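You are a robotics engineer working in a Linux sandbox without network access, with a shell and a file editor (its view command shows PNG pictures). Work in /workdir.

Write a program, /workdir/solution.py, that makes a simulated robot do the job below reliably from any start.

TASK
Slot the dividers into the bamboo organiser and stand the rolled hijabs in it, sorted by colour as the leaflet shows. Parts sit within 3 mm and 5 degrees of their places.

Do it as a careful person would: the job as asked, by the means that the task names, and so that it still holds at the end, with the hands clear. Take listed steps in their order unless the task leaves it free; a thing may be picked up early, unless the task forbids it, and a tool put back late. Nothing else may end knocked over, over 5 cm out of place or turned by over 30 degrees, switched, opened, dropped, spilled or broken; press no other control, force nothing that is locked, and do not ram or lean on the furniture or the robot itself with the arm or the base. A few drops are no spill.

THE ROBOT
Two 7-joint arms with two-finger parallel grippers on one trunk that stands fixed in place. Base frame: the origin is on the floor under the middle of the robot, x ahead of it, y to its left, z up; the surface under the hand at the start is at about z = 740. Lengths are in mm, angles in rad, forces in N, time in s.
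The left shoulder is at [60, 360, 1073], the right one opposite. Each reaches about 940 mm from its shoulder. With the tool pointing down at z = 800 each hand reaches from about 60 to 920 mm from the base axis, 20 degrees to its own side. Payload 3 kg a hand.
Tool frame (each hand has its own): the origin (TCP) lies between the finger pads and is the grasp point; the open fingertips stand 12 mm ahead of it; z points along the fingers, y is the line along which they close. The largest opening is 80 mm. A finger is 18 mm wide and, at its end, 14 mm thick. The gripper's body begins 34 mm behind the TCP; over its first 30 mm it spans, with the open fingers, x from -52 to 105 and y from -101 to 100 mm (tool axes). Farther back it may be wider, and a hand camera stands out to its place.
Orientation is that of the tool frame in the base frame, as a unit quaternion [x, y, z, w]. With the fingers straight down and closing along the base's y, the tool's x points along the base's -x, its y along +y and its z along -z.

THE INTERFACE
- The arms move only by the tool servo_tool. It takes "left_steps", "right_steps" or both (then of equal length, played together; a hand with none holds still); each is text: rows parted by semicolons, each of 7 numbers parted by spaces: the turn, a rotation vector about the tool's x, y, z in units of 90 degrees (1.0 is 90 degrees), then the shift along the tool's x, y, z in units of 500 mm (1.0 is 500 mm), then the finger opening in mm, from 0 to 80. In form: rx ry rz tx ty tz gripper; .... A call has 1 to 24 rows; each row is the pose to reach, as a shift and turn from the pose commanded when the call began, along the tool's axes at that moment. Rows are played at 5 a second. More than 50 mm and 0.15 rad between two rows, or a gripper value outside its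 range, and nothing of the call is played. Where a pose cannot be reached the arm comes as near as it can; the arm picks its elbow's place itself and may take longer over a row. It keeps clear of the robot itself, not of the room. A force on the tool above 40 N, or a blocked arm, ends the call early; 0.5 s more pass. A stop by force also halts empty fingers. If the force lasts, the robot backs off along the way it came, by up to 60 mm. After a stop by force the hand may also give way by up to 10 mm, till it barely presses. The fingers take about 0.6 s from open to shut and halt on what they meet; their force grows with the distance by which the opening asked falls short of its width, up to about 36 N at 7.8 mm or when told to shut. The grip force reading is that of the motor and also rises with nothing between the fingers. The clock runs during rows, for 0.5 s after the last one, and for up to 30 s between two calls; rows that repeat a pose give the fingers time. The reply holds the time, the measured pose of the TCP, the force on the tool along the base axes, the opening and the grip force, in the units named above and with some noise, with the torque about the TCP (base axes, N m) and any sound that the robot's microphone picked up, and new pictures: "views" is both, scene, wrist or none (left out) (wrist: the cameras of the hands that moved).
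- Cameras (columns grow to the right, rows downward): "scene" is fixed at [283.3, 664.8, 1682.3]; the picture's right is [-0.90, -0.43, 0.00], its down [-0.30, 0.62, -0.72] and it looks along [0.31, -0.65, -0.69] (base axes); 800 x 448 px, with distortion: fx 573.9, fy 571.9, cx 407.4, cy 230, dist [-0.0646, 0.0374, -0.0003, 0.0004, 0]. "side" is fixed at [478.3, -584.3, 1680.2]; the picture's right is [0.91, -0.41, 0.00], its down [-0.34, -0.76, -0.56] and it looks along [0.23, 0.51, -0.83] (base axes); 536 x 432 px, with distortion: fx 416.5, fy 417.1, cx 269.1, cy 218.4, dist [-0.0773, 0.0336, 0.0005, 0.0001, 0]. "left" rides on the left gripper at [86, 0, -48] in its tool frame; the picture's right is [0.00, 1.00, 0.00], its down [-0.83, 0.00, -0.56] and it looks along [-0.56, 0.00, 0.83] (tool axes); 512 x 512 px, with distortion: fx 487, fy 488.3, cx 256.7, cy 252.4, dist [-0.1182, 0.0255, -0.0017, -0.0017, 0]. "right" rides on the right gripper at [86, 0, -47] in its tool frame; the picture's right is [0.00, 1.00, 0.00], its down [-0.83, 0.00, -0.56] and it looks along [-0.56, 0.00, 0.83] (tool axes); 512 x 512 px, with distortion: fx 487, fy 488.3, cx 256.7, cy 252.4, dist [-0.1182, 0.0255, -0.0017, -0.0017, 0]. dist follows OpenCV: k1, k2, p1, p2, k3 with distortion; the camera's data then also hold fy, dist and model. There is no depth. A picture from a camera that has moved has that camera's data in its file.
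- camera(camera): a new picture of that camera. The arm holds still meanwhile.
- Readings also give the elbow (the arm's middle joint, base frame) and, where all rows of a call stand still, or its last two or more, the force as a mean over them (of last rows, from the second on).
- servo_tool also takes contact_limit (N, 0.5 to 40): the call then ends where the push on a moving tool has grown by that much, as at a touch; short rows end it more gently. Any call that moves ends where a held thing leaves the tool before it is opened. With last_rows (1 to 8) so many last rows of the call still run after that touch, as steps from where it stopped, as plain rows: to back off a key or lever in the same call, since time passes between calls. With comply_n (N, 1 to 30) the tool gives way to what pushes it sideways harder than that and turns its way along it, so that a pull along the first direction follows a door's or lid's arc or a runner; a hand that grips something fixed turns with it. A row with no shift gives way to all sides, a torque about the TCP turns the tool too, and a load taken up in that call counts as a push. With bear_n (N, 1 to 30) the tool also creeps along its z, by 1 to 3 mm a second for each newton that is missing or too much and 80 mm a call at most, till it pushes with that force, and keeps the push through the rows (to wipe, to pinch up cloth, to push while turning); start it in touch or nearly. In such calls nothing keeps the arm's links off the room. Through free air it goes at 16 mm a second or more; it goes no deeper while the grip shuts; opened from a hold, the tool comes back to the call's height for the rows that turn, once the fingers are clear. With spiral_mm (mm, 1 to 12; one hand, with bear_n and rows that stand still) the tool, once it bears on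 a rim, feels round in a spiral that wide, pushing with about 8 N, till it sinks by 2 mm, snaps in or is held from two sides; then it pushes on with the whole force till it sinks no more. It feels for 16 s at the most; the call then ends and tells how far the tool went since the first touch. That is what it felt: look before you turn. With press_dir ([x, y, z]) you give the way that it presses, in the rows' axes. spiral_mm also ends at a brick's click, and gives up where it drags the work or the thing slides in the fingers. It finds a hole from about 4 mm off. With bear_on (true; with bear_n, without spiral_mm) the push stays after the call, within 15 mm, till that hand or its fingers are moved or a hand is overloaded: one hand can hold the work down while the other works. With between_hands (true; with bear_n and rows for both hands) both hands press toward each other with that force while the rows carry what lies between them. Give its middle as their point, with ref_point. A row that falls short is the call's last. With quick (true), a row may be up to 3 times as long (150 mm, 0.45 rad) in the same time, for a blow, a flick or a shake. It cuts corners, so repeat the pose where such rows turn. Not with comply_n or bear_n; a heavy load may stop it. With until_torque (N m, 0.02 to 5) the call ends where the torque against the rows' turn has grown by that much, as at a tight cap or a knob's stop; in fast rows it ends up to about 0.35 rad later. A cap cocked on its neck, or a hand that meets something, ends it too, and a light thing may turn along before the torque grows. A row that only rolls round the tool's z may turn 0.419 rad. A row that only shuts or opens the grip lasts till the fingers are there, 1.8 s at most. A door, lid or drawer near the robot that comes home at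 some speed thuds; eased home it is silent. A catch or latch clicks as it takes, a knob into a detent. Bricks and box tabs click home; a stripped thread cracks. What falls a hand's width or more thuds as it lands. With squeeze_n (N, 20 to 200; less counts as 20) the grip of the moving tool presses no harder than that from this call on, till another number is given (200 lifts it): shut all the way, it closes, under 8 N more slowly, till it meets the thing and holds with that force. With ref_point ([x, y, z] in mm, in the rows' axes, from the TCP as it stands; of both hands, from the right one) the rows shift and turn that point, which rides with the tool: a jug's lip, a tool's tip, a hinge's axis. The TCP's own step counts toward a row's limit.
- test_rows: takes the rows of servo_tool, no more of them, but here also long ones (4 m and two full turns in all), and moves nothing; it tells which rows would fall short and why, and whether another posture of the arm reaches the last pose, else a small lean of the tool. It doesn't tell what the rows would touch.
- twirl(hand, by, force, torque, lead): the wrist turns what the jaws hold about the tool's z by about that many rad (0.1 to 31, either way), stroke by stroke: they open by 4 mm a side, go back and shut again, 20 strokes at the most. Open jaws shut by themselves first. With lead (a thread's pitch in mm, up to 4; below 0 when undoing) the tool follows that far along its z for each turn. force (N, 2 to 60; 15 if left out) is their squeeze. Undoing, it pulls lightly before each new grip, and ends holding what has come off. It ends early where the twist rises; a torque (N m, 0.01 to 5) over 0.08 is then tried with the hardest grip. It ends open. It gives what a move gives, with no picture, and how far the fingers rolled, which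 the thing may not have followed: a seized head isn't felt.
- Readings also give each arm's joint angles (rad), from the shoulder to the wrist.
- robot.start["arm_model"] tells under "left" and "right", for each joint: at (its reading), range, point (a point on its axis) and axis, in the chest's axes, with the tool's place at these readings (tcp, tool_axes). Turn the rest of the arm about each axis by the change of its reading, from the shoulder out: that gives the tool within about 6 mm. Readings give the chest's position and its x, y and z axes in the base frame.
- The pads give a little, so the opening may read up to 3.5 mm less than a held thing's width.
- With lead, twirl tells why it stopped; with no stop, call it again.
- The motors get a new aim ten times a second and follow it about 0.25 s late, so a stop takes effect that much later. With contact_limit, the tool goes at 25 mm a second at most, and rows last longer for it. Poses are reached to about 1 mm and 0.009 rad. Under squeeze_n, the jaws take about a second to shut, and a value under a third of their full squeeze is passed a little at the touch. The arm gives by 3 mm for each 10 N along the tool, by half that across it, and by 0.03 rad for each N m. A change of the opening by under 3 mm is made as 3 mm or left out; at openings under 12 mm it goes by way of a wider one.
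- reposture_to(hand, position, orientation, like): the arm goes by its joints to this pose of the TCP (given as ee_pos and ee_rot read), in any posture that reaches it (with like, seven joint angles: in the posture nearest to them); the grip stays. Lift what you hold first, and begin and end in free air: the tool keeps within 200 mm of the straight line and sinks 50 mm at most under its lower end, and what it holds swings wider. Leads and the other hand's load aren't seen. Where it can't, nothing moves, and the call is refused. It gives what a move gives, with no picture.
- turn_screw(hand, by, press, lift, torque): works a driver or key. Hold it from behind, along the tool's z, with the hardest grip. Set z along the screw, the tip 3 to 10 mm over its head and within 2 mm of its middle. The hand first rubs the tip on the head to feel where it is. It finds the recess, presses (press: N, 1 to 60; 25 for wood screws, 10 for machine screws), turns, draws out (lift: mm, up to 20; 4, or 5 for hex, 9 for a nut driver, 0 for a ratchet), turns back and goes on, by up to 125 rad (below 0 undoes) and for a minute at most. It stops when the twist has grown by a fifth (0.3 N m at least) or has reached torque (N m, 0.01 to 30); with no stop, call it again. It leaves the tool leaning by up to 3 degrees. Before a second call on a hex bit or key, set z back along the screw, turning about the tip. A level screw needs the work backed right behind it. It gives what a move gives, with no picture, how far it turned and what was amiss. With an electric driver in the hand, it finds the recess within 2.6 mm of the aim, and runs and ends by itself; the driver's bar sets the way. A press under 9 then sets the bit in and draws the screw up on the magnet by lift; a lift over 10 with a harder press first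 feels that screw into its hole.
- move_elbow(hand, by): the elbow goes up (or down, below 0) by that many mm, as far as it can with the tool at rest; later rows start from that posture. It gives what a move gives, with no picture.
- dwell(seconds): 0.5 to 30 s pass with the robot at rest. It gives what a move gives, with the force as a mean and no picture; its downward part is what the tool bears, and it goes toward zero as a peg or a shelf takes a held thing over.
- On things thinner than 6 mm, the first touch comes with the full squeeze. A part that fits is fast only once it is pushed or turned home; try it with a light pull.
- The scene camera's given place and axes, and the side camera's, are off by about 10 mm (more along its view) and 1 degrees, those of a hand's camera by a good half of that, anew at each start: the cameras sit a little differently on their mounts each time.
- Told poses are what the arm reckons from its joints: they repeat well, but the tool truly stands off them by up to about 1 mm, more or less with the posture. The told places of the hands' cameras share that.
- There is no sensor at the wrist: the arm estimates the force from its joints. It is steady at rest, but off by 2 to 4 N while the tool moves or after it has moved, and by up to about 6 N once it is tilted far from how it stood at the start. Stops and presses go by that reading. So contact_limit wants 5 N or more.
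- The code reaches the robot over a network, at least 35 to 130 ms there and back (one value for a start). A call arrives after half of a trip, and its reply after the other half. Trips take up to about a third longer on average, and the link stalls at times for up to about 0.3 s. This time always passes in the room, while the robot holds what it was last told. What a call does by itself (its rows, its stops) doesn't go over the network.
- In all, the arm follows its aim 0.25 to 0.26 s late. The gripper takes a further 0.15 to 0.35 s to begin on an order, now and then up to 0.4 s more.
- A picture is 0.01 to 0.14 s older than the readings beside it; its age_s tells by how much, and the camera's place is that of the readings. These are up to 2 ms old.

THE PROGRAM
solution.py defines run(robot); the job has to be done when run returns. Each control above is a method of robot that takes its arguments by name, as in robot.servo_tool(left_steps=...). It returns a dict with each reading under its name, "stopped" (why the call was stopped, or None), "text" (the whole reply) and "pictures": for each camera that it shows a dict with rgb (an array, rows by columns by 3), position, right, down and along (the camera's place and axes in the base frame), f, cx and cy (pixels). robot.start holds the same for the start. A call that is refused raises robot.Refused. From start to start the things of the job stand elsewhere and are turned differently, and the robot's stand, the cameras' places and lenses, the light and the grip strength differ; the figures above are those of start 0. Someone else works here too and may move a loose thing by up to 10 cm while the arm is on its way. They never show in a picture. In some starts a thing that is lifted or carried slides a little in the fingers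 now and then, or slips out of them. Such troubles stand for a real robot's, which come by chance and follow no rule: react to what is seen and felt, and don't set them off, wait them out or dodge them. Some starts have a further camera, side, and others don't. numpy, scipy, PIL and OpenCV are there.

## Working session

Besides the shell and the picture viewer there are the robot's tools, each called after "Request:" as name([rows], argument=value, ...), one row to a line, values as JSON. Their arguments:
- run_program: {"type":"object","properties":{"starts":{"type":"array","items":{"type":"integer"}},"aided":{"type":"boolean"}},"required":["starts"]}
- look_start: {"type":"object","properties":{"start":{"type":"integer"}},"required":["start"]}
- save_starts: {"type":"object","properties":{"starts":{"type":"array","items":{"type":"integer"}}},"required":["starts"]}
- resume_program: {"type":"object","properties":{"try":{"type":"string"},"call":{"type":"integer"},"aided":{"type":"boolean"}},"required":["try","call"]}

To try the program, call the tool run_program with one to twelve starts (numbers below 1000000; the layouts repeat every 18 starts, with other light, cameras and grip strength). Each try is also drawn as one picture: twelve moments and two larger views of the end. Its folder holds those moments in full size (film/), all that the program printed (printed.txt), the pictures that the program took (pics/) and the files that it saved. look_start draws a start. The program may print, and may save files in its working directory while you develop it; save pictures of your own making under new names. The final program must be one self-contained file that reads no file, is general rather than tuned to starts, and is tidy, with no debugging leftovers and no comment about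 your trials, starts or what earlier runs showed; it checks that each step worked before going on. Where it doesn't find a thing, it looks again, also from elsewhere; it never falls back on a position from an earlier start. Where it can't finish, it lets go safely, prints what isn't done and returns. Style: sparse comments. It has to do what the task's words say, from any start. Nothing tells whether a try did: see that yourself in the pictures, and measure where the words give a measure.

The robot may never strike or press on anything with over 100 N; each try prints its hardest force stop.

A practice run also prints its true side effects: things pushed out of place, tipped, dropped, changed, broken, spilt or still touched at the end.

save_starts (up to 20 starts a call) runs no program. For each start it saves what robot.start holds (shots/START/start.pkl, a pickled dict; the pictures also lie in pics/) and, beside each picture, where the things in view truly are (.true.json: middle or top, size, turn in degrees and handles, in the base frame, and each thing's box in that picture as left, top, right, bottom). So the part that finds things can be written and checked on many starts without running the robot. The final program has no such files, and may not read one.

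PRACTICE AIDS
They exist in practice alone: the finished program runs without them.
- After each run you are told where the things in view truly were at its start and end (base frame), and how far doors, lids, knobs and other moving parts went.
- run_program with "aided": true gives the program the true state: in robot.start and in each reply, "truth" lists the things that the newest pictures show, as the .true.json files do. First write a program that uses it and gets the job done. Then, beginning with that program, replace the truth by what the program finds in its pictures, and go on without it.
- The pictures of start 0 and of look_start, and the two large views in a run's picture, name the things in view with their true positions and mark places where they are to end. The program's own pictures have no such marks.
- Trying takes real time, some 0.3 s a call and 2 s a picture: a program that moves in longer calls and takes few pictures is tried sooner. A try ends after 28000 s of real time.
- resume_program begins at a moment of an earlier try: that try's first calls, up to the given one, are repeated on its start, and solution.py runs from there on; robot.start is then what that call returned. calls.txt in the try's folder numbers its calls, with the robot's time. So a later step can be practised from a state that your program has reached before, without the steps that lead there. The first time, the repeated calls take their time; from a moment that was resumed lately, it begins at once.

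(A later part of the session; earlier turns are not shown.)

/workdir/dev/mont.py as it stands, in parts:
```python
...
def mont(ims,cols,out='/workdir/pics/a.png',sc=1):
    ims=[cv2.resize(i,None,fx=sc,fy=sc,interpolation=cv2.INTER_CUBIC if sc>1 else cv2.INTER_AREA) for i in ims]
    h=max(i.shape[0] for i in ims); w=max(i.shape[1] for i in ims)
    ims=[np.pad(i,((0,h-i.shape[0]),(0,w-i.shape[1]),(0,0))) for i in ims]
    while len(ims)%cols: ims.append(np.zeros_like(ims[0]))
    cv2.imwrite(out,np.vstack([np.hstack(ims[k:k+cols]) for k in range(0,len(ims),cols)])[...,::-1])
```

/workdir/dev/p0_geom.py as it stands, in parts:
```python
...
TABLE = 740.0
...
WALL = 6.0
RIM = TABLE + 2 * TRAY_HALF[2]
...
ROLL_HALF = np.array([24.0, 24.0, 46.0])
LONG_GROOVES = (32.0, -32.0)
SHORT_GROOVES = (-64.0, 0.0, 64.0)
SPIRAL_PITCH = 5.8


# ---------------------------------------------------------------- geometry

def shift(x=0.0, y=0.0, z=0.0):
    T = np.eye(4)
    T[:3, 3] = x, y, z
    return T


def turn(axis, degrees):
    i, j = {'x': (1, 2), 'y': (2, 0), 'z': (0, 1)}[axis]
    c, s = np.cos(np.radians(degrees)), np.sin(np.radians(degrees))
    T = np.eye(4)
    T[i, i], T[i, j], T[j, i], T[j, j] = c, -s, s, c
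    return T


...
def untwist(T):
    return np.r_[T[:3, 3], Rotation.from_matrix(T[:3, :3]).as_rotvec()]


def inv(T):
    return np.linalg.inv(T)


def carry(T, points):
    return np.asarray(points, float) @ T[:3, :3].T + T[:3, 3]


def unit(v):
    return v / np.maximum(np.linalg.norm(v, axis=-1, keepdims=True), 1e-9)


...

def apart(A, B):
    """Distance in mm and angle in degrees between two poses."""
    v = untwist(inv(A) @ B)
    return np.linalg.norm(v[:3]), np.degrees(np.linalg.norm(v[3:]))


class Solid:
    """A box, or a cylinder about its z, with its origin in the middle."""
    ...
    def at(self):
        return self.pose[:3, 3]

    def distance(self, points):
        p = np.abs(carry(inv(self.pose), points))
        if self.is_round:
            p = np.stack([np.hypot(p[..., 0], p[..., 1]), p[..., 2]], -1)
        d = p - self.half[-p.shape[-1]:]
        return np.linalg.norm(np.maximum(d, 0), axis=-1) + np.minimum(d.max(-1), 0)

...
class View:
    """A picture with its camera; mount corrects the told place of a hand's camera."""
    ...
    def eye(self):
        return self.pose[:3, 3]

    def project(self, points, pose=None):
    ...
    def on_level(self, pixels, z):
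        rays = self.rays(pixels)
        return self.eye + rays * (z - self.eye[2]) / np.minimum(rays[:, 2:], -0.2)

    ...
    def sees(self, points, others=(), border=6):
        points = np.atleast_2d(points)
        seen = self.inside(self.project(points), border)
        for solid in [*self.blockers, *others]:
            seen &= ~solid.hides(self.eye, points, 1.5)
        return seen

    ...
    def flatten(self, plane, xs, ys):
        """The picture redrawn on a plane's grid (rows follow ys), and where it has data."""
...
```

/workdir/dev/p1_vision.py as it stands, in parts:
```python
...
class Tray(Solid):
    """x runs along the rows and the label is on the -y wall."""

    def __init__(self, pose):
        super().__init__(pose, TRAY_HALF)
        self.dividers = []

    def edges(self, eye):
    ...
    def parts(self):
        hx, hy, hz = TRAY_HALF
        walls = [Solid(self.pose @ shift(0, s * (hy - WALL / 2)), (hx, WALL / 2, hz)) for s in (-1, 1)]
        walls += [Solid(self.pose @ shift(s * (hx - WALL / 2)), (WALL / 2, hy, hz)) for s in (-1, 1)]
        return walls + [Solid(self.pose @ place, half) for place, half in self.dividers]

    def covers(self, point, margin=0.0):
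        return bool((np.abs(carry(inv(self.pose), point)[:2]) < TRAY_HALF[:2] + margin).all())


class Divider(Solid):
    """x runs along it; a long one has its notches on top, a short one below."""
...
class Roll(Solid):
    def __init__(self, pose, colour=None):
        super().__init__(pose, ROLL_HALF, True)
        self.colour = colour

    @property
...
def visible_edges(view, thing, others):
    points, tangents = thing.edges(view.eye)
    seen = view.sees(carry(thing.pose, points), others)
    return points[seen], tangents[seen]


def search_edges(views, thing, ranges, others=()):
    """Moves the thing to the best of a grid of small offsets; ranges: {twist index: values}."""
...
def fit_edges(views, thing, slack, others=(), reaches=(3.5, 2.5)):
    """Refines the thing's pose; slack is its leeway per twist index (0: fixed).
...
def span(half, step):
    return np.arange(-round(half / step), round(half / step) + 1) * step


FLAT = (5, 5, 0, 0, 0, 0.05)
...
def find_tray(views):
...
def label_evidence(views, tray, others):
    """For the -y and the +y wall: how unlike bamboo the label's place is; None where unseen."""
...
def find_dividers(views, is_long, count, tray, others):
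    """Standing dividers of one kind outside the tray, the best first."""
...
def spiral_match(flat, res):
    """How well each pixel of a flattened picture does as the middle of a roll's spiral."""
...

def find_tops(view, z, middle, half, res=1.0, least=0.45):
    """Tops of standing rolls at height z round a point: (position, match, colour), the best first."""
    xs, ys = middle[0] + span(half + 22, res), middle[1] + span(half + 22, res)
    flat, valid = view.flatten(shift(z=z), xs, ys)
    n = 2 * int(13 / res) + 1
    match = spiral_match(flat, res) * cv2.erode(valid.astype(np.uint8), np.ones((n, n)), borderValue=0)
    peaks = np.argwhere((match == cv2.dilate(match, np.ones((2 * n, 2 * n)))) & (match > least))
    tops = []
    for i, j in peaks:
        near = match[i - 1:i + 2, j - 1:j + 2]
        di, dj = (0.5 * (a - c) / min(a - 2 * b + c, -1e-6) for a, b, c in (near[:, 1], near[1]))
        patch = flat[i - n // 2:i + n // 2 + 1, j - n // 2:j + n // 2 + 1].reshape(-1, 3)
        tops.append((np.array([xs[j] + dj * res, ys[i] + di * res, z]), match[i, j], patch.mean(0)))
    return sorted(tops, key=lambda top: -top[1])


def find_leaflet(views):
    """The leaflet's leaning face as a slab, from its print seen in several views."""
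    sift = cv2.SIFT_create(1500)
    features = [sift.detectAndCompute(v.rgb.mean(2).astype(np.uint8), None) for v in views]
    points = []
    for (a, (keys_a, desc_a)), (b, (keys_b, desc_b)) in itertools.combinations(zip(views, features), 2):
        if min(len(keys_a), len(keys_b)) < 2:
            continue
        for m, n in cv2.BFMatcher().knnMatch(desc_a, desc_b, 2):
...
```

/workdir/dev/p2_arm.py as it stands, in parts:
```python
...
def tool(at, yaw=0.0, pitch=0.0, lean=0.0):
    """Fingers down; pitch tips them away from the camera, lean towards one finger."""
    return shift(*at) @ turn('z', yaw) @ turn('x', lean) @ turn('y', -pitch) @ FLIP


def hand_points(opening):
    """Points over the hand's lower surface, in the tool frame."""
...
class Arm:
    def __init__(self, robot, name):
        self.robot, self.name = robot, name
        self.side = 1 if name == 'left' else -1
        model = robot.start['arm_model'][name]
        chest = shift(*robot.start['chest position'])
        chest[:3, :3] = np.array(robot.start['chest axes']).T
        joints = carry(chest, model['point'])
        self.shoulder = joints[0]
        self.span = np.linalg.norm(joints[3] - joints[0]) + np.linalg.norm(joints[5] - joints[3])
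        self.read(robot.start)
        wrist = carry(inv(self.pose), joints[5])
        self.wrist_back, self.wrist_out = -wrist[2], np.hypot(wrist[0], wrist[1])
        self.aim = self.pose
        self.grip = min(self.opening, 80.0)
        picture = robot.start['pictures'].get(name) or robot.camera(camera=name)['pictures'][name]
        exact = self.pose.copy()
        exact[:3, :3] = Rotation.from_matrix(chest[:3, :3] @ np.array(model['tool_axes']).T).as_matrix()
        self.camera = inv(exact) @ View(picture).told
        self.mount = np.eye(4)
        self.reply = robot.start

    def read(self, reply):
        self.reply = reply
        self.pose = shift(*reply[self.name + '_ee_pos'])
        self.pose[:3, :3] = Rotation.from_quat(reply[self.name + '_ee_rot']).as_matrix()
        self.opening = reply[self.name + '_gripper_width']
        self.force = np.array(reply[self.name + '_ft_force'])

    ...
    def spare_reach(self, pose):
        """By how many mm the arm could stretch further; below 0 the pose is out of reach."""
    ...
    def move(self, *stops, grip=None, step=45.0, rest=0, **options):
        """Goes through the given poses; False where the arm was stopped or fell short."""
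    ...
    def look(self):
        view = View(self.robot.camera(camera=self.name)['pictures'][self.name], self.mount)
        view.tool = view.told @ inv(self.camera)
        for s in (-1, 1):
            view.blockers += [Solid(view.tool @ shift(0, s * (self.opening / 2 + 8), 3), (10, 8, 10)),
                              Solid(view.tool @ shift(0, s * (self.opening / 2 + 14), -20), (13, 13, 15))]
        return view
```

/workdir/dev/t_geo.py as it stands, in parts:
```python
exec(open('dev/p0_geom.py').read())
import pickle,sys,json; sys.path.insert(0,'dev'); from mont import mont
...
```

View /workdir/pics/a.png

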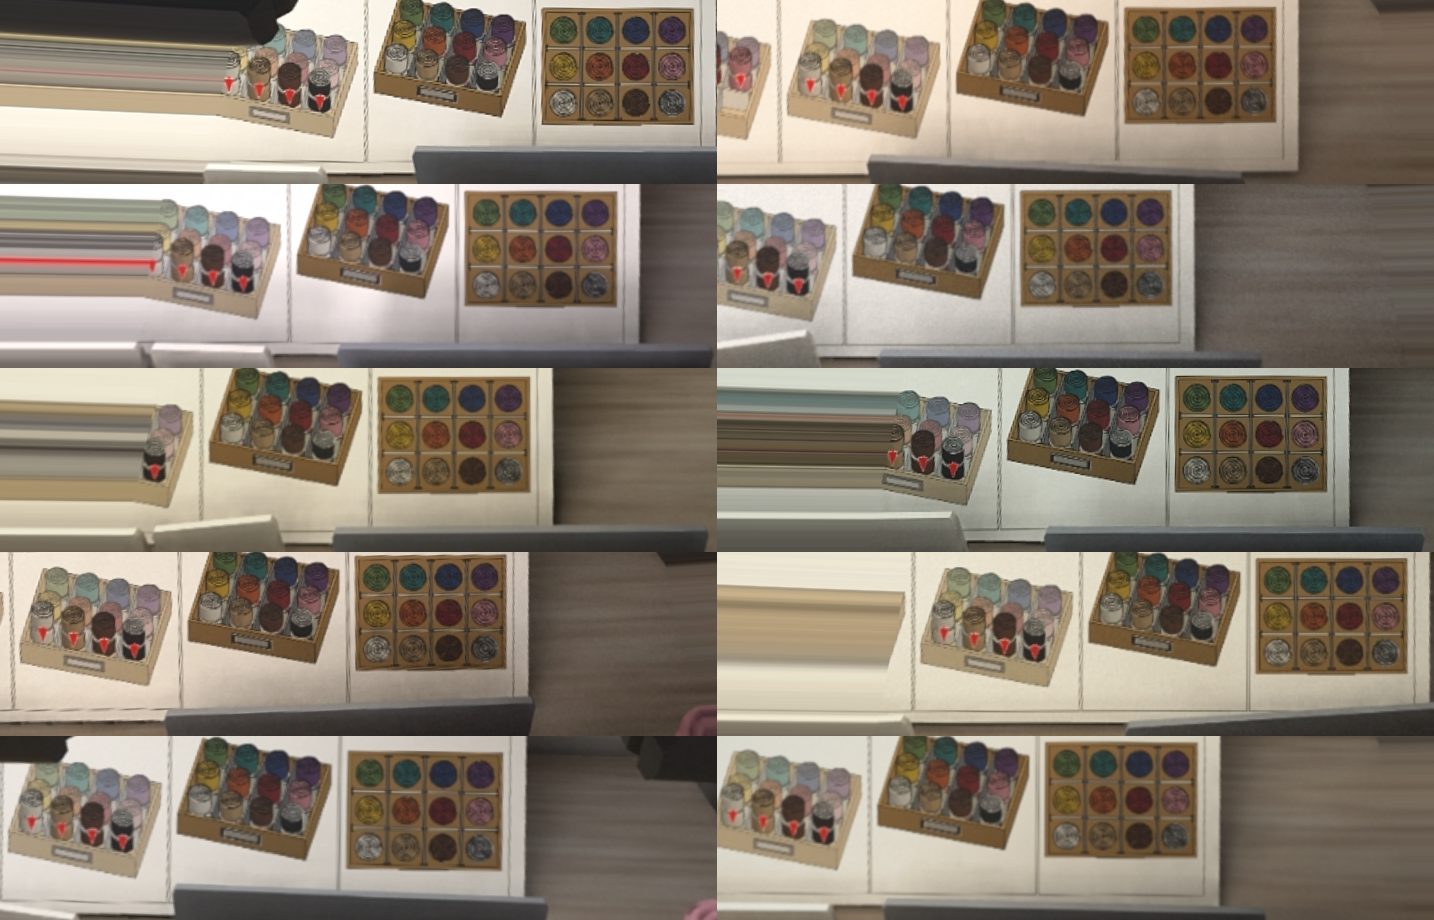

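```bash
cd /workdir; python3 - <<'E'
s=open('dev/p0_geom.py').read()
s=s.replace("SPIRAL_PITCH = 5.8\n","""SPIRAL_PITCH = 5.8
TRAVEL = 950.0

# The leaflet's plan, from the back row to the row by the label, each from left to right.
PLAN = (('green', 'teal', 'blue', 'purple'),
        ('yellow', 'orange', 'red', 'pink'),
        ('white', 'tan', 'brown', 'black'))
COLOURS = {'green': (88, 110, 66), 'teal': (49, 99, 97), 'blue': (46, 59, 92), 'purple': (98, 67, 105),
           'yellow': (184, 149, 52), 'orange': (135, 70, 38), 'red': (122, 44, 48), 'pink': (155, 106, 112),
           'white': (182, 179, 172), 'tan': (167, 141, 107), 'brown': (85, 59, 44), 'black': (48, 47, 47)}
""")
s=s.replace('''def apart(A, B):''','''def raised(pose, by):
    return shift(z=by) @ pose


def at_height(pose, z):
    return raised(pose, z - pose[2, 3])


def apart(A, B):''')
open('dev/p0_geom.py','w').write(s)
s=open('dev/p1_vision.py').read()
s=s.replace('''    def __init__(self, pose, colour=None):
        super().__init__(pose, ROLL_HALF, True)
        self.colour = colour
''','''    def __init__(self, pose):
        super().__init__(pose, ROLL_HALF, True)
        self.shades, self.colour, self.seen_in = [], None, 0
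''')
a=s.index('def find_tops'); b=s.index('def find_leaflet')
s=s[:a]+'''def shade(rgb):
    level = np.log(np.asarray(rgb, float) + 8)
    mean = level.mean(-1, keepdims=True)
    return np.concatenate([level - mean, mean / 4], -1)


def find_tops(view, z):
    """The spirals of standing rolls at about this height: (position, shade)."""
    corners = view.on_level([(0, 0), (511, 0), (0, 511), (511, 511)], z)[:, :2]
    low, high = np.clip([corners.min(0), corners.max(0)], view.eye[:2] - 450, view.eye[:2] + 450)
    res = 0.5 if view.eye[2] - z < 160 else 1.0
    xs, ys = (np.arange(a - 20, b + 20, res) for a, b in zip(low, high))
    flat, valid = view.flatten(shift(z=z), xs, ys)
    n = int(15 / res)
    whole = cv2.erode(valid.astype(np.uint8), np.ones((2 * n + 1, 2 * n + 1)), borderValue=0)
    match = spiral_match(flat, res)
    tops = []
    for i, j in np.argwhere((match == cv2.dilate(match, np.ones((3 * n, 3 * n)))) & (match * whole > 0.45)):
        near = match[i - 1:i + 2, j - 1:j + 2]
        di, dj = (0.5 * (a - c) / min(a - 2 * b + c, -1e-6) for a, b, c in (near[:, 1], near[1]))
        patch = flat[i - n:i + n + 1, j - n:j + n + 1].reshape(-1, 3)
        tops.append((np.array([xs[j] + dj * res, ys[i] + di * res, z]), shade(patch.mean(0))))
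    return tops


'''+s[b:]
open('dev/p1_vision.py','w').write(s)
s=open('dev/p2_arm.py').read()
s=s.replace("""        self.reply = robot.start

""","""        self.held, self.in_hand = None, None

""")
s=s.replace("""        return view
""","""        if self.held is not None:
            view.blockers.append(Solid(view.tool @ self.in_hand, self.held.half + 2, self.held.is_round))
        return view

    def viewpoint(self, target, distance, yaw=0.0, pitch=-15.0):
        \"\"\"A pose within reach, as like the wished one as may be, whose camera looks at the target.\"\"\"
        for dyaw, dpitch in sorted(itertools.product(range(-90, 91, 15), range(-10, 46, 5)),
                                   key=lambda d: abs(d[0]) / 4 + abs(d[1])):
            pose = tool((0, 0, 0), yaw + dyaw, pitch + dpitch)
            camera = pose @ self.camera
            pose[:3, 3] = target - distance * camera[:3, 2] - camera[:3, 3]
            if self.spare_reach(pose) > 15 and pose[2, 3] > TRAVEL - 20:
                return pose
        return None
""")
open('dev/p2_arm.py','w').write(s)
E
cat > dev/p3_scene.py <<'E'


# ---------------------------------------------------------------- what is known of the table

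class Scene:
    def __init__(self):
        self.tray = self.leaflet = None
        self.rolls, self.spare = [], []
        self.pictures = 0

    def roll(self, colour):
        return next((roll for roll in self.rolls if roll.colour == colour), None)

    def solids(self, but=()):
        things = [*self.tray.parts(), *self.rolls, *self.spare, *([self.leaflet] if self.leaflet else [])]
        return [thing for thing in things if not any(thing is other for other in but)]

    def room(self, pose, opening, but=()):
        """The least gap between the hand at this pose and anything else."""
        points = carry(pose, np.vstack(hand_points(opening)))
        near = [s for s in self.solids(but) if s.distance(pose[:3, 3]) < 140]
        return min([points[:, 2].min() - TABLE] + [s.distance(points).min() for s in near])

    def note_rolls(self, view, held=None):
        self.pictures += 1
        for top, colour in find_tops(view, RIM + 31):
            z = TABLE + 2 * ROLL_HALF[2] + WALL * self.tray.covers(top)
            top = view.eye + (top - view.eye) * (view.eye[2] - z) / (view.eye[2] - top[2])
            roll = next((r for r in self.rolls if np.linalg.norm(r.top - top) < 22
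                         and np.linalg.norm(np.median(r.shades, 0) - colour) < 0.25), None)
            if roll is None:
                roll = Roll(np.eye(4))
                self.rolls.append(roll)
            roll.pose, roll.seen_in = shift(*top) @ shift(z=-ROLL_HALF[2]), self.pictures
            roll.shades.append(colour)

        def missed(roll):
            sight = view.eye - roll.top
            corners = roll.top + 21 * np.array([(1, 1, 0), (1, -1, 0), (-1, 1, 0), (-1, -1, 0)])
            return (roll.seen_in < self.pictures and roll is not held and np.linalg.norm(sight) < 400
                    and unit(sight)[2] > 0.7 and view.sees(corners).all())

        self.rolls = [roll for roll in self.rolls if not missed(roll)]
        self.name_rolls()

    def name_rolls(self):
        if self.rolls:
            shades = np.array([np.median(roll.shades, 0) for roll in self.rolls])
            cost = ((shades[:, None] - shade(list(COLOURS.values()))) ** 2).sum(2)
            cost += np.array([[0.03 * np.tanh((self.pictures - roll.seen_in) / 5)] for roll in self.rolls])
            names = dict(zip(*linear_sum_assignment(cost)))
            for i, roll in enumerate(self.rolls):
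                roll.colour = list(COLOURS)[names[i]] if i in names else None

    def track_tray(self, view):
        """Updates the tray's place; False if the picture doesn't show it near where it was."""
        before, others = self.tray.pose, self.solids()[4 + len(self.tray.dividers):]
        search_edges([view], self.tray, {0: span(4, 1), 1: span(4, 1), 5: span(0.02, 0.01)}, others)
        share, visible = fit_edges([view], self.tray, FLAT, others)
        print('   tray', round(share, 2), visible, untwist(inv(before) @ self.tray.pose)[[0, 1, 5]] * [1, 1, 57.3])
        if share > 0.6 and visible > 60:
            return True
        self.tray.pose = before
        return False
E
cat > dev/p4_job.py <<'E'


# ---------------------------------------------------------------- the job

class Trouble(Exception):
    pass


class Job:
    def __init__(self, robot):
        self.arms = [Arm(robot, 'left'), Arm(robot, 'right')]
        self.scene = Scene()

    # moving about

    def travel(self, arm, pose, grip=None):
        stops = [pose]
        if np.linalg.norm(pose[:2, 3] - arm.aim[:2, 3]) > 12 or apart(arm.aim, pose)[1] > 8:
            stops = [at_height(p, TRAVEL) for p in (arm.aim, pose) if p[2, 3] < TRAVEL - 25] + stops
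        return arm.move(*stops, grip=grip, rest=1)

    def park(self, arm):
        place = tool((380, arm.side * 430, 1080))
        if apart(arm.aim, place)[0] > 10:
            self.travel(arm, place)

    def go(self, arm, pose, grip=None):
        for other in self.arms:
            if other is not arm:
                self.park(other)
        return self.travel(arm, pose, grip)

    def view(self, arm, target, distance, yaw=0.0, pitch=-15.0):
        pose = arm.viewpoint(np.array(target, float), distance, yaw, pitch)
        if pose is not None:
            self.go(arm, pose, None if arm.held else 80)
        return arm.look()

    def cost(self, arm, pose, opening, but=()):
        """How awkward it is for the arm to come down to this pose; inf where it can't."""
        reach = min(arm.spare_reach(pose), arm.spare_reach(at_height(pose, TRAVEL)))
        if reach < 4:
            return np.inf
        room = self.scene.room(pose, opening, but)
        return np.inf if room < 3 else 20 / reach + 15 / room + abs(arm.roll(pose) + 20) / 150

    # finding everything

    def calibrate(self, arm):
        s = arm.side
        for x, y in ((600, 30 * s), (600, -120 * s), (500, 120 * s), (700, 0), (600, 30 * s)):
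            first = self.view(arm, (x, y, RIM), 440, 0, -12)
            tray, score = find_tray([first])
            if score < 0.25:
                continue
            middle = (*tray.at[:2], RIM)
            views = [self.view(arm, middle, 340, s * yaw, pitch)
                     for yaw, pitch in ((55, -15), (0, 8), (-60, -20), (-125, -5))]
            mount, share = calibrate(views, [first], tray)
            print('   cal', score, share)
            if share > 0.8:
                arm.mount = mount
                return tray, [first] + views
        raise Trouble("the organiser wasn't found")

    def survey(self):
        scene, views = self.scene, []
        for arm in self.arms:
            scene.tray, seen = self.calibrate(arm)
            x, y = scene.tray.at[:2]
            seen += [self.view(arm, (x + 215, y + arm.side * 130, RIM), 330, 0, 0),
                     self.view(arm, (x + 110, y + arm.side * 260, RIM + 28), 370, 0, -20),
                     self.view(arm, (x - 130, y + arm.side * 250, RIM + 28), 370, 0, -25)]
            for view in seen:
                scene.note_rolls(view)
            views += seen
        scene.leaflet = find_leaflet(views[5:7] + views[13:15] + [views[0], views[8]])
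        front, back = (e or 0.0 for e in label_evidence(views, scene.tray, scene.rolls))
        if back > front:
            scene.tray.pose = scene.tray.pose @ turn('z', 180)
        print('   survey', front, back, [r.colour for r in scene.rolls])
        self.rack_views = [views[5], views[13]]

    # dividers

    def plan_divider(self, divider, groove, but=()):
        """The best (cost, arm, hold, lean, place) for taking this divider to its groove."""
        offsets = (0, 16, -16, 32, -32, 48, -48, 80, -80) if divider.is_long else (0, 16, -16, 48, -48, 62, -62)
        best = (np.inf, None, None, None, None)
        for arm, yaw, pitch, offset in itertools.product(self.arms, (0, 180), (0, 8, -8), offsets):
            hold = tool((offset, 0, 28), yaw, pitch)
            base = abs(offset) / 25 + abs(pitch) / 5 + (divider.is_long and offset == 0)
            if base > best[0]:
                continue
            places = [groove @ turn('z', flip) for flip in (0, 180)]
            costs = [self.cost(arm, self.scene.tray.pose @ place @ hold, 18, but) for place in places]
            for lean in (0, 3, -3, 6, -6, 9, -9, 12, -12):
                total = base + min(costs) + abs(lean) / 2.5
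                if total < best[0]:
                    total += max(self.cost(arm, pose, 18, [divider, *but]) for pose in leaned(divider, hold, lean))
                if total < best[0]:
                    best = (total, arm, hold, lean, places[int(np.argmin(costs))])
        return best

    def next_divider(self, is_long, count):
        scene = self.scene
        found = find_dividers(self.rack_views, is_long, count, scene.tray, scene.rolls)
        guess = found[0]
        arm = self.arms[int(guess.at[1] < 0)]
        view = self.view(arm, (*guess.at[:2], RIM), 330, 0, 0)
        found = find_dividers([view], is_long, count, scene.tray, scene.rolls)
        print('   found', [(round(d.score, 2), round(d.share, 2), d.at.round()) for d in found[:count + 1]])
        scene.spare = [d for d in found if d.share > 0.75][:count]
        if not scene.spare:
            raise Trouble("no divider found")
        return min(scene.spare, key=lambda d: d.at[0]), view

    def slot(self, is_long, groove, count):
        scene = self.scene
        divider, first = self.next_divider(is_long, count)
        cost, arm, hold, lean, place = self.plan_divider(divider, groove)
        if arm is None:
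            raise Trouble('no way to hold')
        print('plan', round(cost, 1), arm.name, hold[0, 3], lean, divider.at)
        self.go(arm, raised(leaned(divider, hold, lean)[0], 70), 80)
        view = arm.look()
        before = divider.pose
        search_edges([view], divider, {0: span(5, 0.5), 1: span(5, 0.5), 5: span(0.02, 0.005)}, scene.rolls)
        print('   hover', fit_edges([view], divider, FLAT, scene.rolls), untwist(inv(before) @ divider.pose)[[0, 1, 5]] * [1, 1, 57.3])
        straddle, grasp = leaned(divider, hold, lean)
        arm.move(grip=18)
        arm.move(raised(straddle, 22))
        if not arm.move(straddle, step=3, contact_limit=8):
            raise Trouble('blocked')
        arm.move(grasp, grip=0, step=2, rest=5)
        print('   grip', arm.opening)
        arm.held, arm.in_hand = divider, inv(hold)
        scene.spare.remove(divider)
        arm.look()
        arm.move(grasp @ inv(hold) @ shift(z=20) @ hold, step=10)
        self.go(arm, raised(scene.tray.pose @ place @ hold, 200))
        scene.track_tray(arm.look())
        self.go(arm, raised(scene.tray.pose @ place @ hold, 70))
        scene.track_tray(arm.look())
        seat = scene.tray.pose @ place @ hold
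        arm.move(raised(seat, 62), rest=1)
        ok = arm.move(raised(seat, 48), step=2, contact_limit=8) and arm.move(raised(seat, 1), step=4, contact_limit=10)
        print('   in', ok, arm.reply['stopped'], arm.force, (inv(seat) @ arm.pose)[:3, 3])
        arm.move(grip=18)
        arm.held = None
        scene.tray.dividers.append((place, divider.half))
        arm.move(raised(arm.aim, 60))
        scene.track_tray(self.view(arm, (*scene.tray.at[:2], RIM), 330, 0, 0))

    # rolls

    def plan_roll(self, roll, place):
        best = (np.inf, None, None, None)
        for arm, pitch in itertools.product(self.arms, (0, 6, 12, 18)):
            hold = tool((0, 0, ROLL_HALF[2] - 17), 0, pitch)
            if pitch / 4 > best[0]:
                continue
            picks = [(self.cost(arm, roll.pose @ turn('z', yaw) @ hold, 66, [roll]), yaw) for yaw in range(0, 360, 15)]
            puts = [(self.cost(arm, place @ turn('z', yaw) @ hold, 60, [roll]), yaw) for yaw in range(45, 360, 90)]
            total = min(picks)[0] + min(puts)[0] + pitch / 4 - arm.side * roll.at[1] / 300
            if total < best[0]:
                best = (total, arm, hold, (min(picks)[1], min(puts)[1]))
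        return best

    def stand(self, colour, cell):
        scene = self.scene
        roll = scene.roll(colour)
        cost, arm, hold, yaws = self.plan_roll(roll, scene.tray.pose @ cell)
        if arm is None:
            raise Trouble('no way to hold')
        print('plan', colour, round(cost, 1), arm.name, yaws, roll.at)
        self.go(arm, raised(roll.pose @ turn('z', yaws[0]) @ hold, 75), 66)
        before = roll.at
        scene.note_rolls(arm.look())
        roll = scene.roll(colour)
        if roll is None or roll.seen_in < scene.pictures:
            raise Trouble('roll gone')
        print('   hover', roll.at - before)
        grasp = roll.pose @ turn('z', yaws[0]) @ hold
        arm.move(raised(grasp, 36))
        if not arm.move(grasp, step=5, contact_limit=8):
            raise Trouble('blocked')
        arm.move(grip=0)
        print('   grip', arm.opening)
        arm.held, arm.in_hand = roll, inv(hold)
        roll.pose = raised(roll.pose, 1000)
        arm.look()
        cell = cell @ turn('z', yaws[1])
        self.go(arm, raised(scene.tray.pose @ cell @ hold, 200))
        scene.track_tray(arm.look())
        self.go(arm, raised(scene.tray.pose @ cell @ hold, 100))
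        scene.track_tray(arm.look())
        seat = scene.tray.pose @ cell @ hold
        arm.move(raised(seat, 66))
        ok = arm.move(raised(seat, 1), step=4, contact_limit=10)
        print('   in', ok, arm.reply['stopped'], arm.force, (inv(seat) @ arm.pose)[:3, 3], arm.opening)
        arm.move(grip=60)
        arm.held = None
        roll.pose = shift(*(scene.tray.pose @ cell)[:3, 3])
        arm.move(raised(arm.aim, 60))
        view = self.view(arm, (*scene.tray.at[:2], RIM), 330, 0, -25)
        scene.note_rolls(view)
        scene.track_tray(view)
        print('   placed', carry(inv(scene.tray.pose), scene.roll(colour).at) - cell[:3, 3])

    def do(self):
        self.survey()
        for k, y in enumerate(LONG_GROOVES):
            self.slot(True, shift(0, y, 3), 2 - k)
        for k, x in enumerate(SHORT_GROOVES):
            self.slot(False, shift(x, 0, 3) @ turn('z', 90), 3 - k)
        for row, y in zip(PLAN, (64, 0, -64)):
            for colour, x in zip(row, (-96, -32, 32, 96)):
                self.stand(colour, shift(x, y, 20))
        for arm in self.arms:
            self.park(arm)


def leaned(divider, hold, lean):
    """The hand astride the standing divider, and once the grip has tipped it on its foot."""
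    foot = shift(z=-divider.half[2])
    grasp = divider.pose @ foot @ turn('x', lean) @ inv(foot) @ hold
    straddle = grasp.copy()
    straddle[:3, 3] = (divider.pose @ hold)[:3, 3]
    return straddle, grasp


def run(robot):
    try:
        Job(robot).do()
    except Trouble as trouble:
        print('Not done:', trouble)
E
cat > dev/dbg.py <<'E'


import pickle, traceback, sys
np.set_printoptions(precision=1, suppress=True, linewidth=200)
_LOG = []
_look, _run, _move = Arm.look, run, Arm.move
class _Spy:
    def __init__(self, robot): self._r = robot; self.last = None; self.n = 0
    def __getattr__(self, k):
        v = getattr(self._r, k)
        if k in ('start', 'Refused'): return v
        def f(**a):
            self.n += 1; self.last = v(**a); return self.last
        return f
def _dlook(self):
    v = _look(self)
    d = dict(v.__dict__); d['rgb'] = cv2.imencode('.png', v.rgb.astype('u1'))[1]
    d['blockers'] = [(b.pose, b.half, b.is_round) for b in v.blockers]
    d['held'] = None if self.held is None else (type(self.held).__name__, self.held.half, self.in_hand)
    d['truth'] = self.robot.last.get('truth'); d['call'] = self.robot.n; d['opening'] = self.opening
    d['mount'] = self.mount; d['camera'] = self.camera
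    sc = _JOB[0].scene
    d['tray'] = None if sc.tray is None else (sc.tray.pose, list(sc.tray.dividers))
    d['rolls'] = [(r.pose, r.colour) for r in sc.rolls]
    print('  #%d look %s call %d %s' % (len(_LOG), self.name, self.robot.n, sys._getframe(1).f_code.co_name))
    _LOG.append((self.name, sys._getframe(1).f_code.co_name, d))
    return v
def _dmove(self, *a, **k):
    ok = _move(self, *a, **k)
    if not ok: print('  !! call', self.robot.n, self.name, sys._getframe(1).f_code.co_name, 'stopped:', self.reply['stopped'], self.pose[:3, 3], self.force, self.opening, '' if self.reply['stopped'] else self.reply['text'][-250:])
    return ok
Arm.look, Arm.move = _dlook, _dmove
_JOB = []
_init = Job.__init__
def _dinit(self, robot): _JOB.append(self); _init(self, robot)
Job.__init__ = _dinit
def run(robot):
    try: _run(_Spy(robot))
    except Exception: traceback.print_exc(file=sys.stdout)
    finally: pickle.dump(_LOG, open('log.pkl', 'wb'))
    print('END', _JOB[0].arms[0].reply['time'], _JOB[0].arms[1].reply['time'])
E
cat > mk.sh <<'E'
cd /workdir/dev; cat p0_geom.py p1_vision.py p2_arm.py p3_scene.py p4_job.py $1 > ../solution.py; python3 -m py_compile ../solution.py && wc -l ../solution.py
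E
sh mk.sh dbg.py; df -h /workdir | tail -1; du -sh runs
```

```text
1048 ../solution.py
/dev/vda        252G  1.8G   80G   3% /
286M	runs
```

Request:
run_program(starts=[0], aided=true)

```text
start 0: the program ran to its end; ended at 92 s after 58 calls; force stops 0; side effects: none; picture: runs/007_start0/film.png
truly, at the start (base frame, mm): bamboo organiser middle [634.0, -79.0, 772.0], turned -91.0 degrees; long divider middle [820.0, 53.0, 775.0], turned -92.0 degrees; long divider middle [855.0, 52.0, 775.0], turned -92.0 degrees; short divider middle [792.0, -210.0, 775.0], turned -90.0 degrees; short divider middle [827.0, -210.0, 775.0], turned -90.0 degrees; short divider middle [862.0, -210.0, 775.0], turned -90.0 degrees; rolled hijab middle [657.0, -260.0, 786.0], turned 19.0 degrees; rolled hijab middle [458.0, 57.0, 786.0], turned 10.0 degrees; rolled hijab middle [675.0, -368.0, 786.0], turned -126.0 degrees; rolled hijab middle [627.0, 207.0, 786.0], turned 104.0 degrees; rolled hijab middle [754.0, 117.0, 786.0], turned 41.0 degrees; rolled hijab middle [586.0, -396.0, 786.0], turned 102.0 degrees; rolled hijab middle [731.0, 254.0, 786.0], turned -111.0 degrees; rolled hijab middle [863.0, -383.0, 786.0], turned -164.0 degrees; rolled hijab middle [434.0, -269.0, 786.0], turned -30.0 degrees; rolled hijab middle [730.0, -256.0, 786.0], turned 89.0 degrees
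truly, at the end (base frame, mm): bamboo organiser middle [634.0, -79.0, 772.0], turned -91.0 degrees; long divider middle [667.0, -79.0, 774.0], turned -91.0 degrees; long divider middle [852.0, 52.0, 775.0], turned -92.0 degrees; short divider middle [792.0, -210.0, 775.0], turned -90.0 degrees; short divider middle [827.0, -210.0, 775.0], turned -90.0 degrees; short divider middle [862.0, -210.0, 775.0], turned -90.0 degrees; rolled hijab middle [657.0, -260.0, 786.0], turned 19.0 degrees; rolled hijab middle [675.0, -368.0, 786.0], turned -126.0 degrees; rolled hijab middle [627.0, 207.0, 786.0], turned 104.0 degrees; rolled hijab middle [754.0, 117.0, 786.0], turned 41.0 degrees; rolled hijab middle [586.0, -396.0, 786.0], turned 102.0 degrees; rolled hijab middle [731.0, 254.0, 786.0], turned -111.0 degrees; rolled hijab middle [863.0, -383.0, 786.0], turned -164.0 degrees; rolled hijab middle [434.0, -269.0, 786.0], turned -30.0 degrees; rolled hijab middle [469.0, 227.0, 786.0], turned 32.0 degrees; rolled hijab middle [730.0, -256.0, 786.0], turned 89.0 degrees
  #0 look left call 3 view
  #1 look left call 5 view
  #2 look left call 7 view
  #3 look left call 9 view
  #4 look left call 11 view
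   cal 0.5847602 1.0
  #5 look left call 13 view
  #6 look left call 15 view
  #7 look left call 17 view
  #8 look right call 20 view
  #9 look right call 22 view
  #10 look right call 24 view
  #11 look right call 26 view
  #12 look right call 28 view
   cal 0.53074783 0.9970588235294118
  #13 look right call 30 view
  #14 look right call 32 view
  #15 look right call 34 view
   survey 0.0 0.44634265 ['teal', 'yellow', 'black', 'purple', 'green', 'brown', 'red', 'tan', 'orange', 'pink', 'blue', 'white']
  #16 look left call 37 view
   found [(np.float32(0.69), np.float64(0.99), array([821.,  52., 775.])), (np.float32(0.57), np.float64(0.93), array([856.,  50., 775.])), (np.float32(0.4), np.float64(0.74), array([826., 181., 775.]))]
plan 9.5 left 0.0 -9 [821.   52.1 775. ]
  #17 look left call 39 slot
   hover (np.float64(0.9711538461538461), 104) [-0.8  0.4 -0. ]
   grip 3.5
  #18 look left call 44 slot
  #19 look left call 47 slot
   tray 1.0 181 [1.9 2.  0. ]
  #20 look left call 49 slot
   tray 1.0 67 [ 0.6  0.3 -0. ]
   in True None [ 1.2  0.9 -0.1] [ 0.2 -0.1 -1.5]
  #21 look left call 56 view
   tray 0.99 428 [-1.  -0.4 -0. ]
  #22 look left call 58 view
   found [(np.float32(0.53), np.float64(0.99), array([853.,  51., 775.])), (np.float32(0.3), np.float64(0.66), array([849., -78., 775.]))]
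Not done: no way to hold
END 92.1 56.8
```

```bash
cd /workdir; cat > dev/off.py <<'E'
for f in ('p0_geom','p1_vision','p2_arm','p3_scene','p4_job'): exec(compile(open(f'/workdir/dev/{f}.py').read(),f,'exec'))
import pickle,sys,glob,time,json,types; sys.path.insert(0,'/workdir/dev'); from mont import mont
np.set_printoptions(precision=2,suppress=True,linewidth=200)
def mk(d):
    v=View.__new__(View); v.__dict__.update(d)
    if v.rgb.ndim<3: v.rgb=cv2.imdecode(v.rgb,1)
    v.rgb=v.rgb.astype('f4'); v.blockers=[b if isinstance(b,Solid) else Solid(*b) for b in v.blockers]
    if 'mount' in d: v.pose=v.told@v.mount
    return v
def load(run):
    L,t=pickle.load(open(run+'/log.pkl','rb')); return [(a,b,mk(c)) for a,b,c in L],t
def views(run):
    run=glob.glob('/workdir/runs/'+run+'*')[0]; out=[]
    for a,b,c in pickle.load(open(run+'/log.pkl','rb')):
        v=mk(c); v.arm=a; v.tag=b; out.append(v)
    return out
def show(vs,cols=4,sc=.75): mont([getattr(v,'rgb',v).astype('u1') for v in vs],cols,sc=sc)
def draw(v,thing,others=(),im=None,col=(255,0,0),sc=1):
    im=cv2.resize(v.rgb.astype('u1'),None,fx=sc,fy=sc,interpolation=cv2.INTER_CUBIC) if im is None else im
    p,_=visible_edges(v,thing,others)
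    for q in v.project(carry(thing.pose,p)): cv2.circle(im,tuple(np.rint(((q+.5)*sc-.5)*16).astype(int)),12,col,-1,cv2.LINE_AA,4)
    return im
RUNS=['runs/005_start14']+sorted(glob.glob('runs/006_*'))
def layout(k):
    things=[]
    for f in glob.glob(f'/workdir/shots/{k}/**/*.true.json',recursive=True):
        j=json.load(open(f)); j=j if isinstance(j,list) else j.get('things',j)
        for t in j:
            if not any(t['name']==u['name'] and t['centre']==u['centre'] for u in things): things.append(t)
    return things
def fake(k):
    r=types.SimpleNamespace(start=pickle.load(open(f'/workdir/shots/{k}/start.pkl','rb'))); job=Job(r); T=layout(k); sc=job.scene
    P=lambda t:shift(*t['centre'])@turn('z',t['yaw'])
    sc.tray=Tray(P([t for t in T if t['name']=='bamboo organiser'][0]))
    sc.rolls=[Roll(shift(*t['centre'])) for t in T if t['name']=='rolled hijab']
    sc.spare=sorted([Divider(P(t),'long' in t['name']) for t in T if 'divider' in t['name']],key=lambda d:(not d.is_long,d.at[0]))
    foot=845 if max(d.at[0] for d in sc.spare)<835 else 896
    sc.leaflet=Solid(shift(foot,0,740)@turn('y',30)@shift(50),(50,1000,400))
    return job
E
cat > dev/t7.py <<'E'
exec(open('dev/off.py').read())
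TOPS=pickle.load(open('dev/tops.pkl','rb'))
for k in range(18):
    job=fake(k); sc=job.scene
    run=[r for r in RUNS if r.endswith('start%d'%k)]
    if run: sc.rolls=[Roll(shift(*c[0][0][:2],786)) for c in TOPS[run[0]]]
    G=[shift(0,y,3) for y in LONG_GROOVES]+[shift(x,0,3)@turn('z',90) for x in SHORT_GROOVES]; s='%2d n%d '%(k,len(sc.rolls)); t0=time.time()
    for d,g in zip(list(sc.spare),G):
        p=job.plan_divider(d,g); tag=''
        if p[1] is None: p=job.plan_divider(d,g,sc.rolls); tag='*'
        s+='| %s(%d,%d) '%(tag,*d.at[:2])+('NONE' if p[1] is None else '%.0f %s s%d y%d p%d l%d '%(p[0],p[1].name[0],p[2][0,3],p[2][0,0]>0,np.degrees(np.arcsin(p[2][2,0])).round(),p[3]))
        sc.spare.remove(d); sc.tray.dividers.append((g,d.half))
    print(s,round(time.time()-t0))
E
python3 dev/t7.py
```

```text
 0 n10 | (820,53) 9 l s0 y0 p0 l9 | *(855,52) 12 l s-80 y0 p0 l12 | (792,-210) 5 r s0 y1 p0 l0 | (827,-210) 5 r s0 y1 p0 l0 | (862,-210) 11 r s0 y1 p0 l9  1
 1 n10 | (773,88) 4 l s-16 y0 p0 l0 | (808,87) 7 l s-16 y0 p0 l9 | (742,-160) 3 r s0 y1 p0 l0 | (777,-160) 3 r s0 y1 p0 l0 | (812,-160) 9 r s0 y1 p0 l9  1
 2 n12 | (783,59) 4 l s-16 y0 p0 l0 | (818,60) 9 l s-16 y0 p0 l12 | (742,-210) 3 r s0 y1 p0 l0 | (777,-210) 3 r s0 y1 p0 l0 | (812,-210) 7 r s0 y1 p0 l9  1
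 3 n12 | (822,209) 6 l s48 y0 p0 l0 | (857,210) 9 l s-80 y0 p0 l6 | (792,-110) 4 r s0 y1 p0 l0 | (827,-110) 7 r s0 y1 p0 l6 | (862,-110) 12 r s62 y0 p0 l12  1
 4 n10 | (768,140) 4 l s-16 y0 p0 l0 | (803,136) 6 l s16 y0 p0 l6 | (745,-128) 3 r s0 y1 p0 l0 | (780,-130) 4 r s0 y1 p0 l0 | (815,-131) 9 r s0 y1 p0 l12  1
 5 n10 | (809,149) 4 l s-16 y0 p0 l0 | (844,151) 7 l s-16 y0 p0 l6 | (792,-110) 4 r s0 y1 p0 l0 | (827,-110) 7 r s0 y1 p0 l6 | (862,-110) 12 r s62 y1 p0 l9  1
 6 n10 | (780,81) 4 l s-16 y0 p0 l0 | (815,82) 8 l s-16 y0 p0 l12 | (748,-163) 3 r s0 y1 p0 l0 | (783,-163) 3 r s0 y1 p0 l0 | (818,-163) 10 r s0 y1 p0 l12  1
 7 n12 | (762,73) 6 l s48 y0 p0 l0 | (797,75) 6 l s-48 y0 p0 l0 | (737,-262) 3 r s0 y1 p0 l0 | (772,-259) 3 r s0 y1 p0 l0 | (807,-256) 7 r s0 y1 p0 l6  1
 8 n12 | (819,157) 7 l s-16 y0 p0 l0 | (854,153) 11 l s-80 y0 p0 l12 | (792,-110) 4 r s0 y1 p0 l0 | (827,-110) 7 r s0 y1 p0 l6 | (862,-110) 12 r s0 y1 p-8 l12  1
 9 n12 | (821,136) 5 l s-16 y0 p0 l0 | (856,136) 8 l s-16 y0 p0 l9 | (792,-110) 6 r s0 y1 p0 l0 | (827,-110) 7 r s0 y1 p0 l6 | (862,-110) 12 r s0 y1 p-8 l12  1
10 n12 | (817,142) 5 l s-16 y0 p0 l0 | (852,140) 8 l s-16 y0 p0 l9 | (798,-95) 4 r s0 y1 p0 l0 | (833,-97) 8 r s0 y1 p0 l9 | *(868,-99) 12 r s62 y1 p0 l12  1
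11 n12 | (779,47) 4 l s-16 y0 p0 l0 | (814,46) 9 l s-16 y0 p0 l12 | (742,-210) 6 r s0 y1 p0 l0 | (777,-210) 3 r s0 y1 p0 l0 | (812,-210) 7 r s0 y1 p0 l9  1
12 n10 | (746,176) 4 l s16 y0 p0 l0 | (781,173) 3 l s16 y0 p0 l0 | (742,-160) 3 r s0 y1 p0 l0 | (777,-160) 3 r s0 y1 p0 l0 | (812,-160) 8 r s0 y1 p0 l9  1
13 n10 | (767,121) 4 l s-16 y0 p0 l0 | (802,121) 6 l s-16 y0 p0 l3 | (742,-160) 3 r s0 y1 p0 l0 | (777,-160) 3 r s0 y1 p0 l0 | (812,-160) 7 r s0 y1 p0 l9  1
14 n12 | (817,4) 10 r s80 y1 p0 l6 | (852,3) 14 r s80 y1 p-8 l12 | (792,-260) 3 r s0 y1 p0 l0 | (827,-260) 4 r s0 y1 p0 l0 | (862,-260) 8 r s0 y1 p0 l9  1
15 n10 | (767,78) 5 l s32 y0 p0 l0 | (802,74) 7 l s16 y0 p0 l3 | (742,-210) 3 r s0 y1 p0 l0 | (777,-210) 3 r s0 y1 p0 l0 | (812,-210) 7 r s0 y1 p0 l9  1
16 n12 | (765,141) 3 l s-16 y0 p0 l0 | (800,148) 5 l s-32 y0 p0 l0 | (742,-110) 4 r s0 y1 p0 l0 | (777,-110) 4 r s0 y1 p0 l0 | (812,-110) 10 r s0 y1 p0 l9  1
17 n12 | (822,39) 9 l s-32 y0 p-8 l3 | (856,43) 13 l s-32 y0 p-8 l12 | (792,-210) 5 r s0 y1 p0 l-3 | (827,-210) 5 r s0 y1 p0 l0 | (862,-210) 9 r s0 y1 p0 l9  1
```

```bash
cd /workdir; python3 - <<'E'
s=open('dev/p4_job.py').read()
s=s.replace("""        if arm is None:
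            raise Trouble('no way to hold')
        print('plan', round""","""        while arm is None:
            near = [r for r in scene.rolls if divider.distance(r.top) < 140]
            roll = min(near, key=lambda r: (self.plan_divider(divider, groove, [r])[0], divider.distance(r.top)))
            self.stand(roll.colour, inv(scene.tray.pose) @ self.free_spot(roll))
            cost, arm, hold, lean, place = self.plan_divider(divider, groove)
        print('plan', round""")
s=s.replace("""    def stand(self""","""    def free_spot(self, roll):
        scene = self.scene
        spots = np.array([(x, y, TABLE + ROLL_HALF[2]) for x in range(350, 700, 10) for y in range(-350, 351, 10)])
        gaps = np.min([solid.distance(spots) for solid in scene.solids() + [scene.tray]], 0)
        spots = spots[gaps > min(62, gaps.max() - 1)]
        return shift(*min(spots, key=lambda p: np.linalg.norm(p - roll.at) / 4 + np.linalg.norm(p - scene.tray.at)))

    def stand(self""")
s=s.replace("        print('   placed', carry","        if scene.roll(colour): print('   placed', carry")
open('dev/p4_job.py','w').write(s)
E
sh mk.sh dbg.py
```

```text
1058 ../solution.py
```

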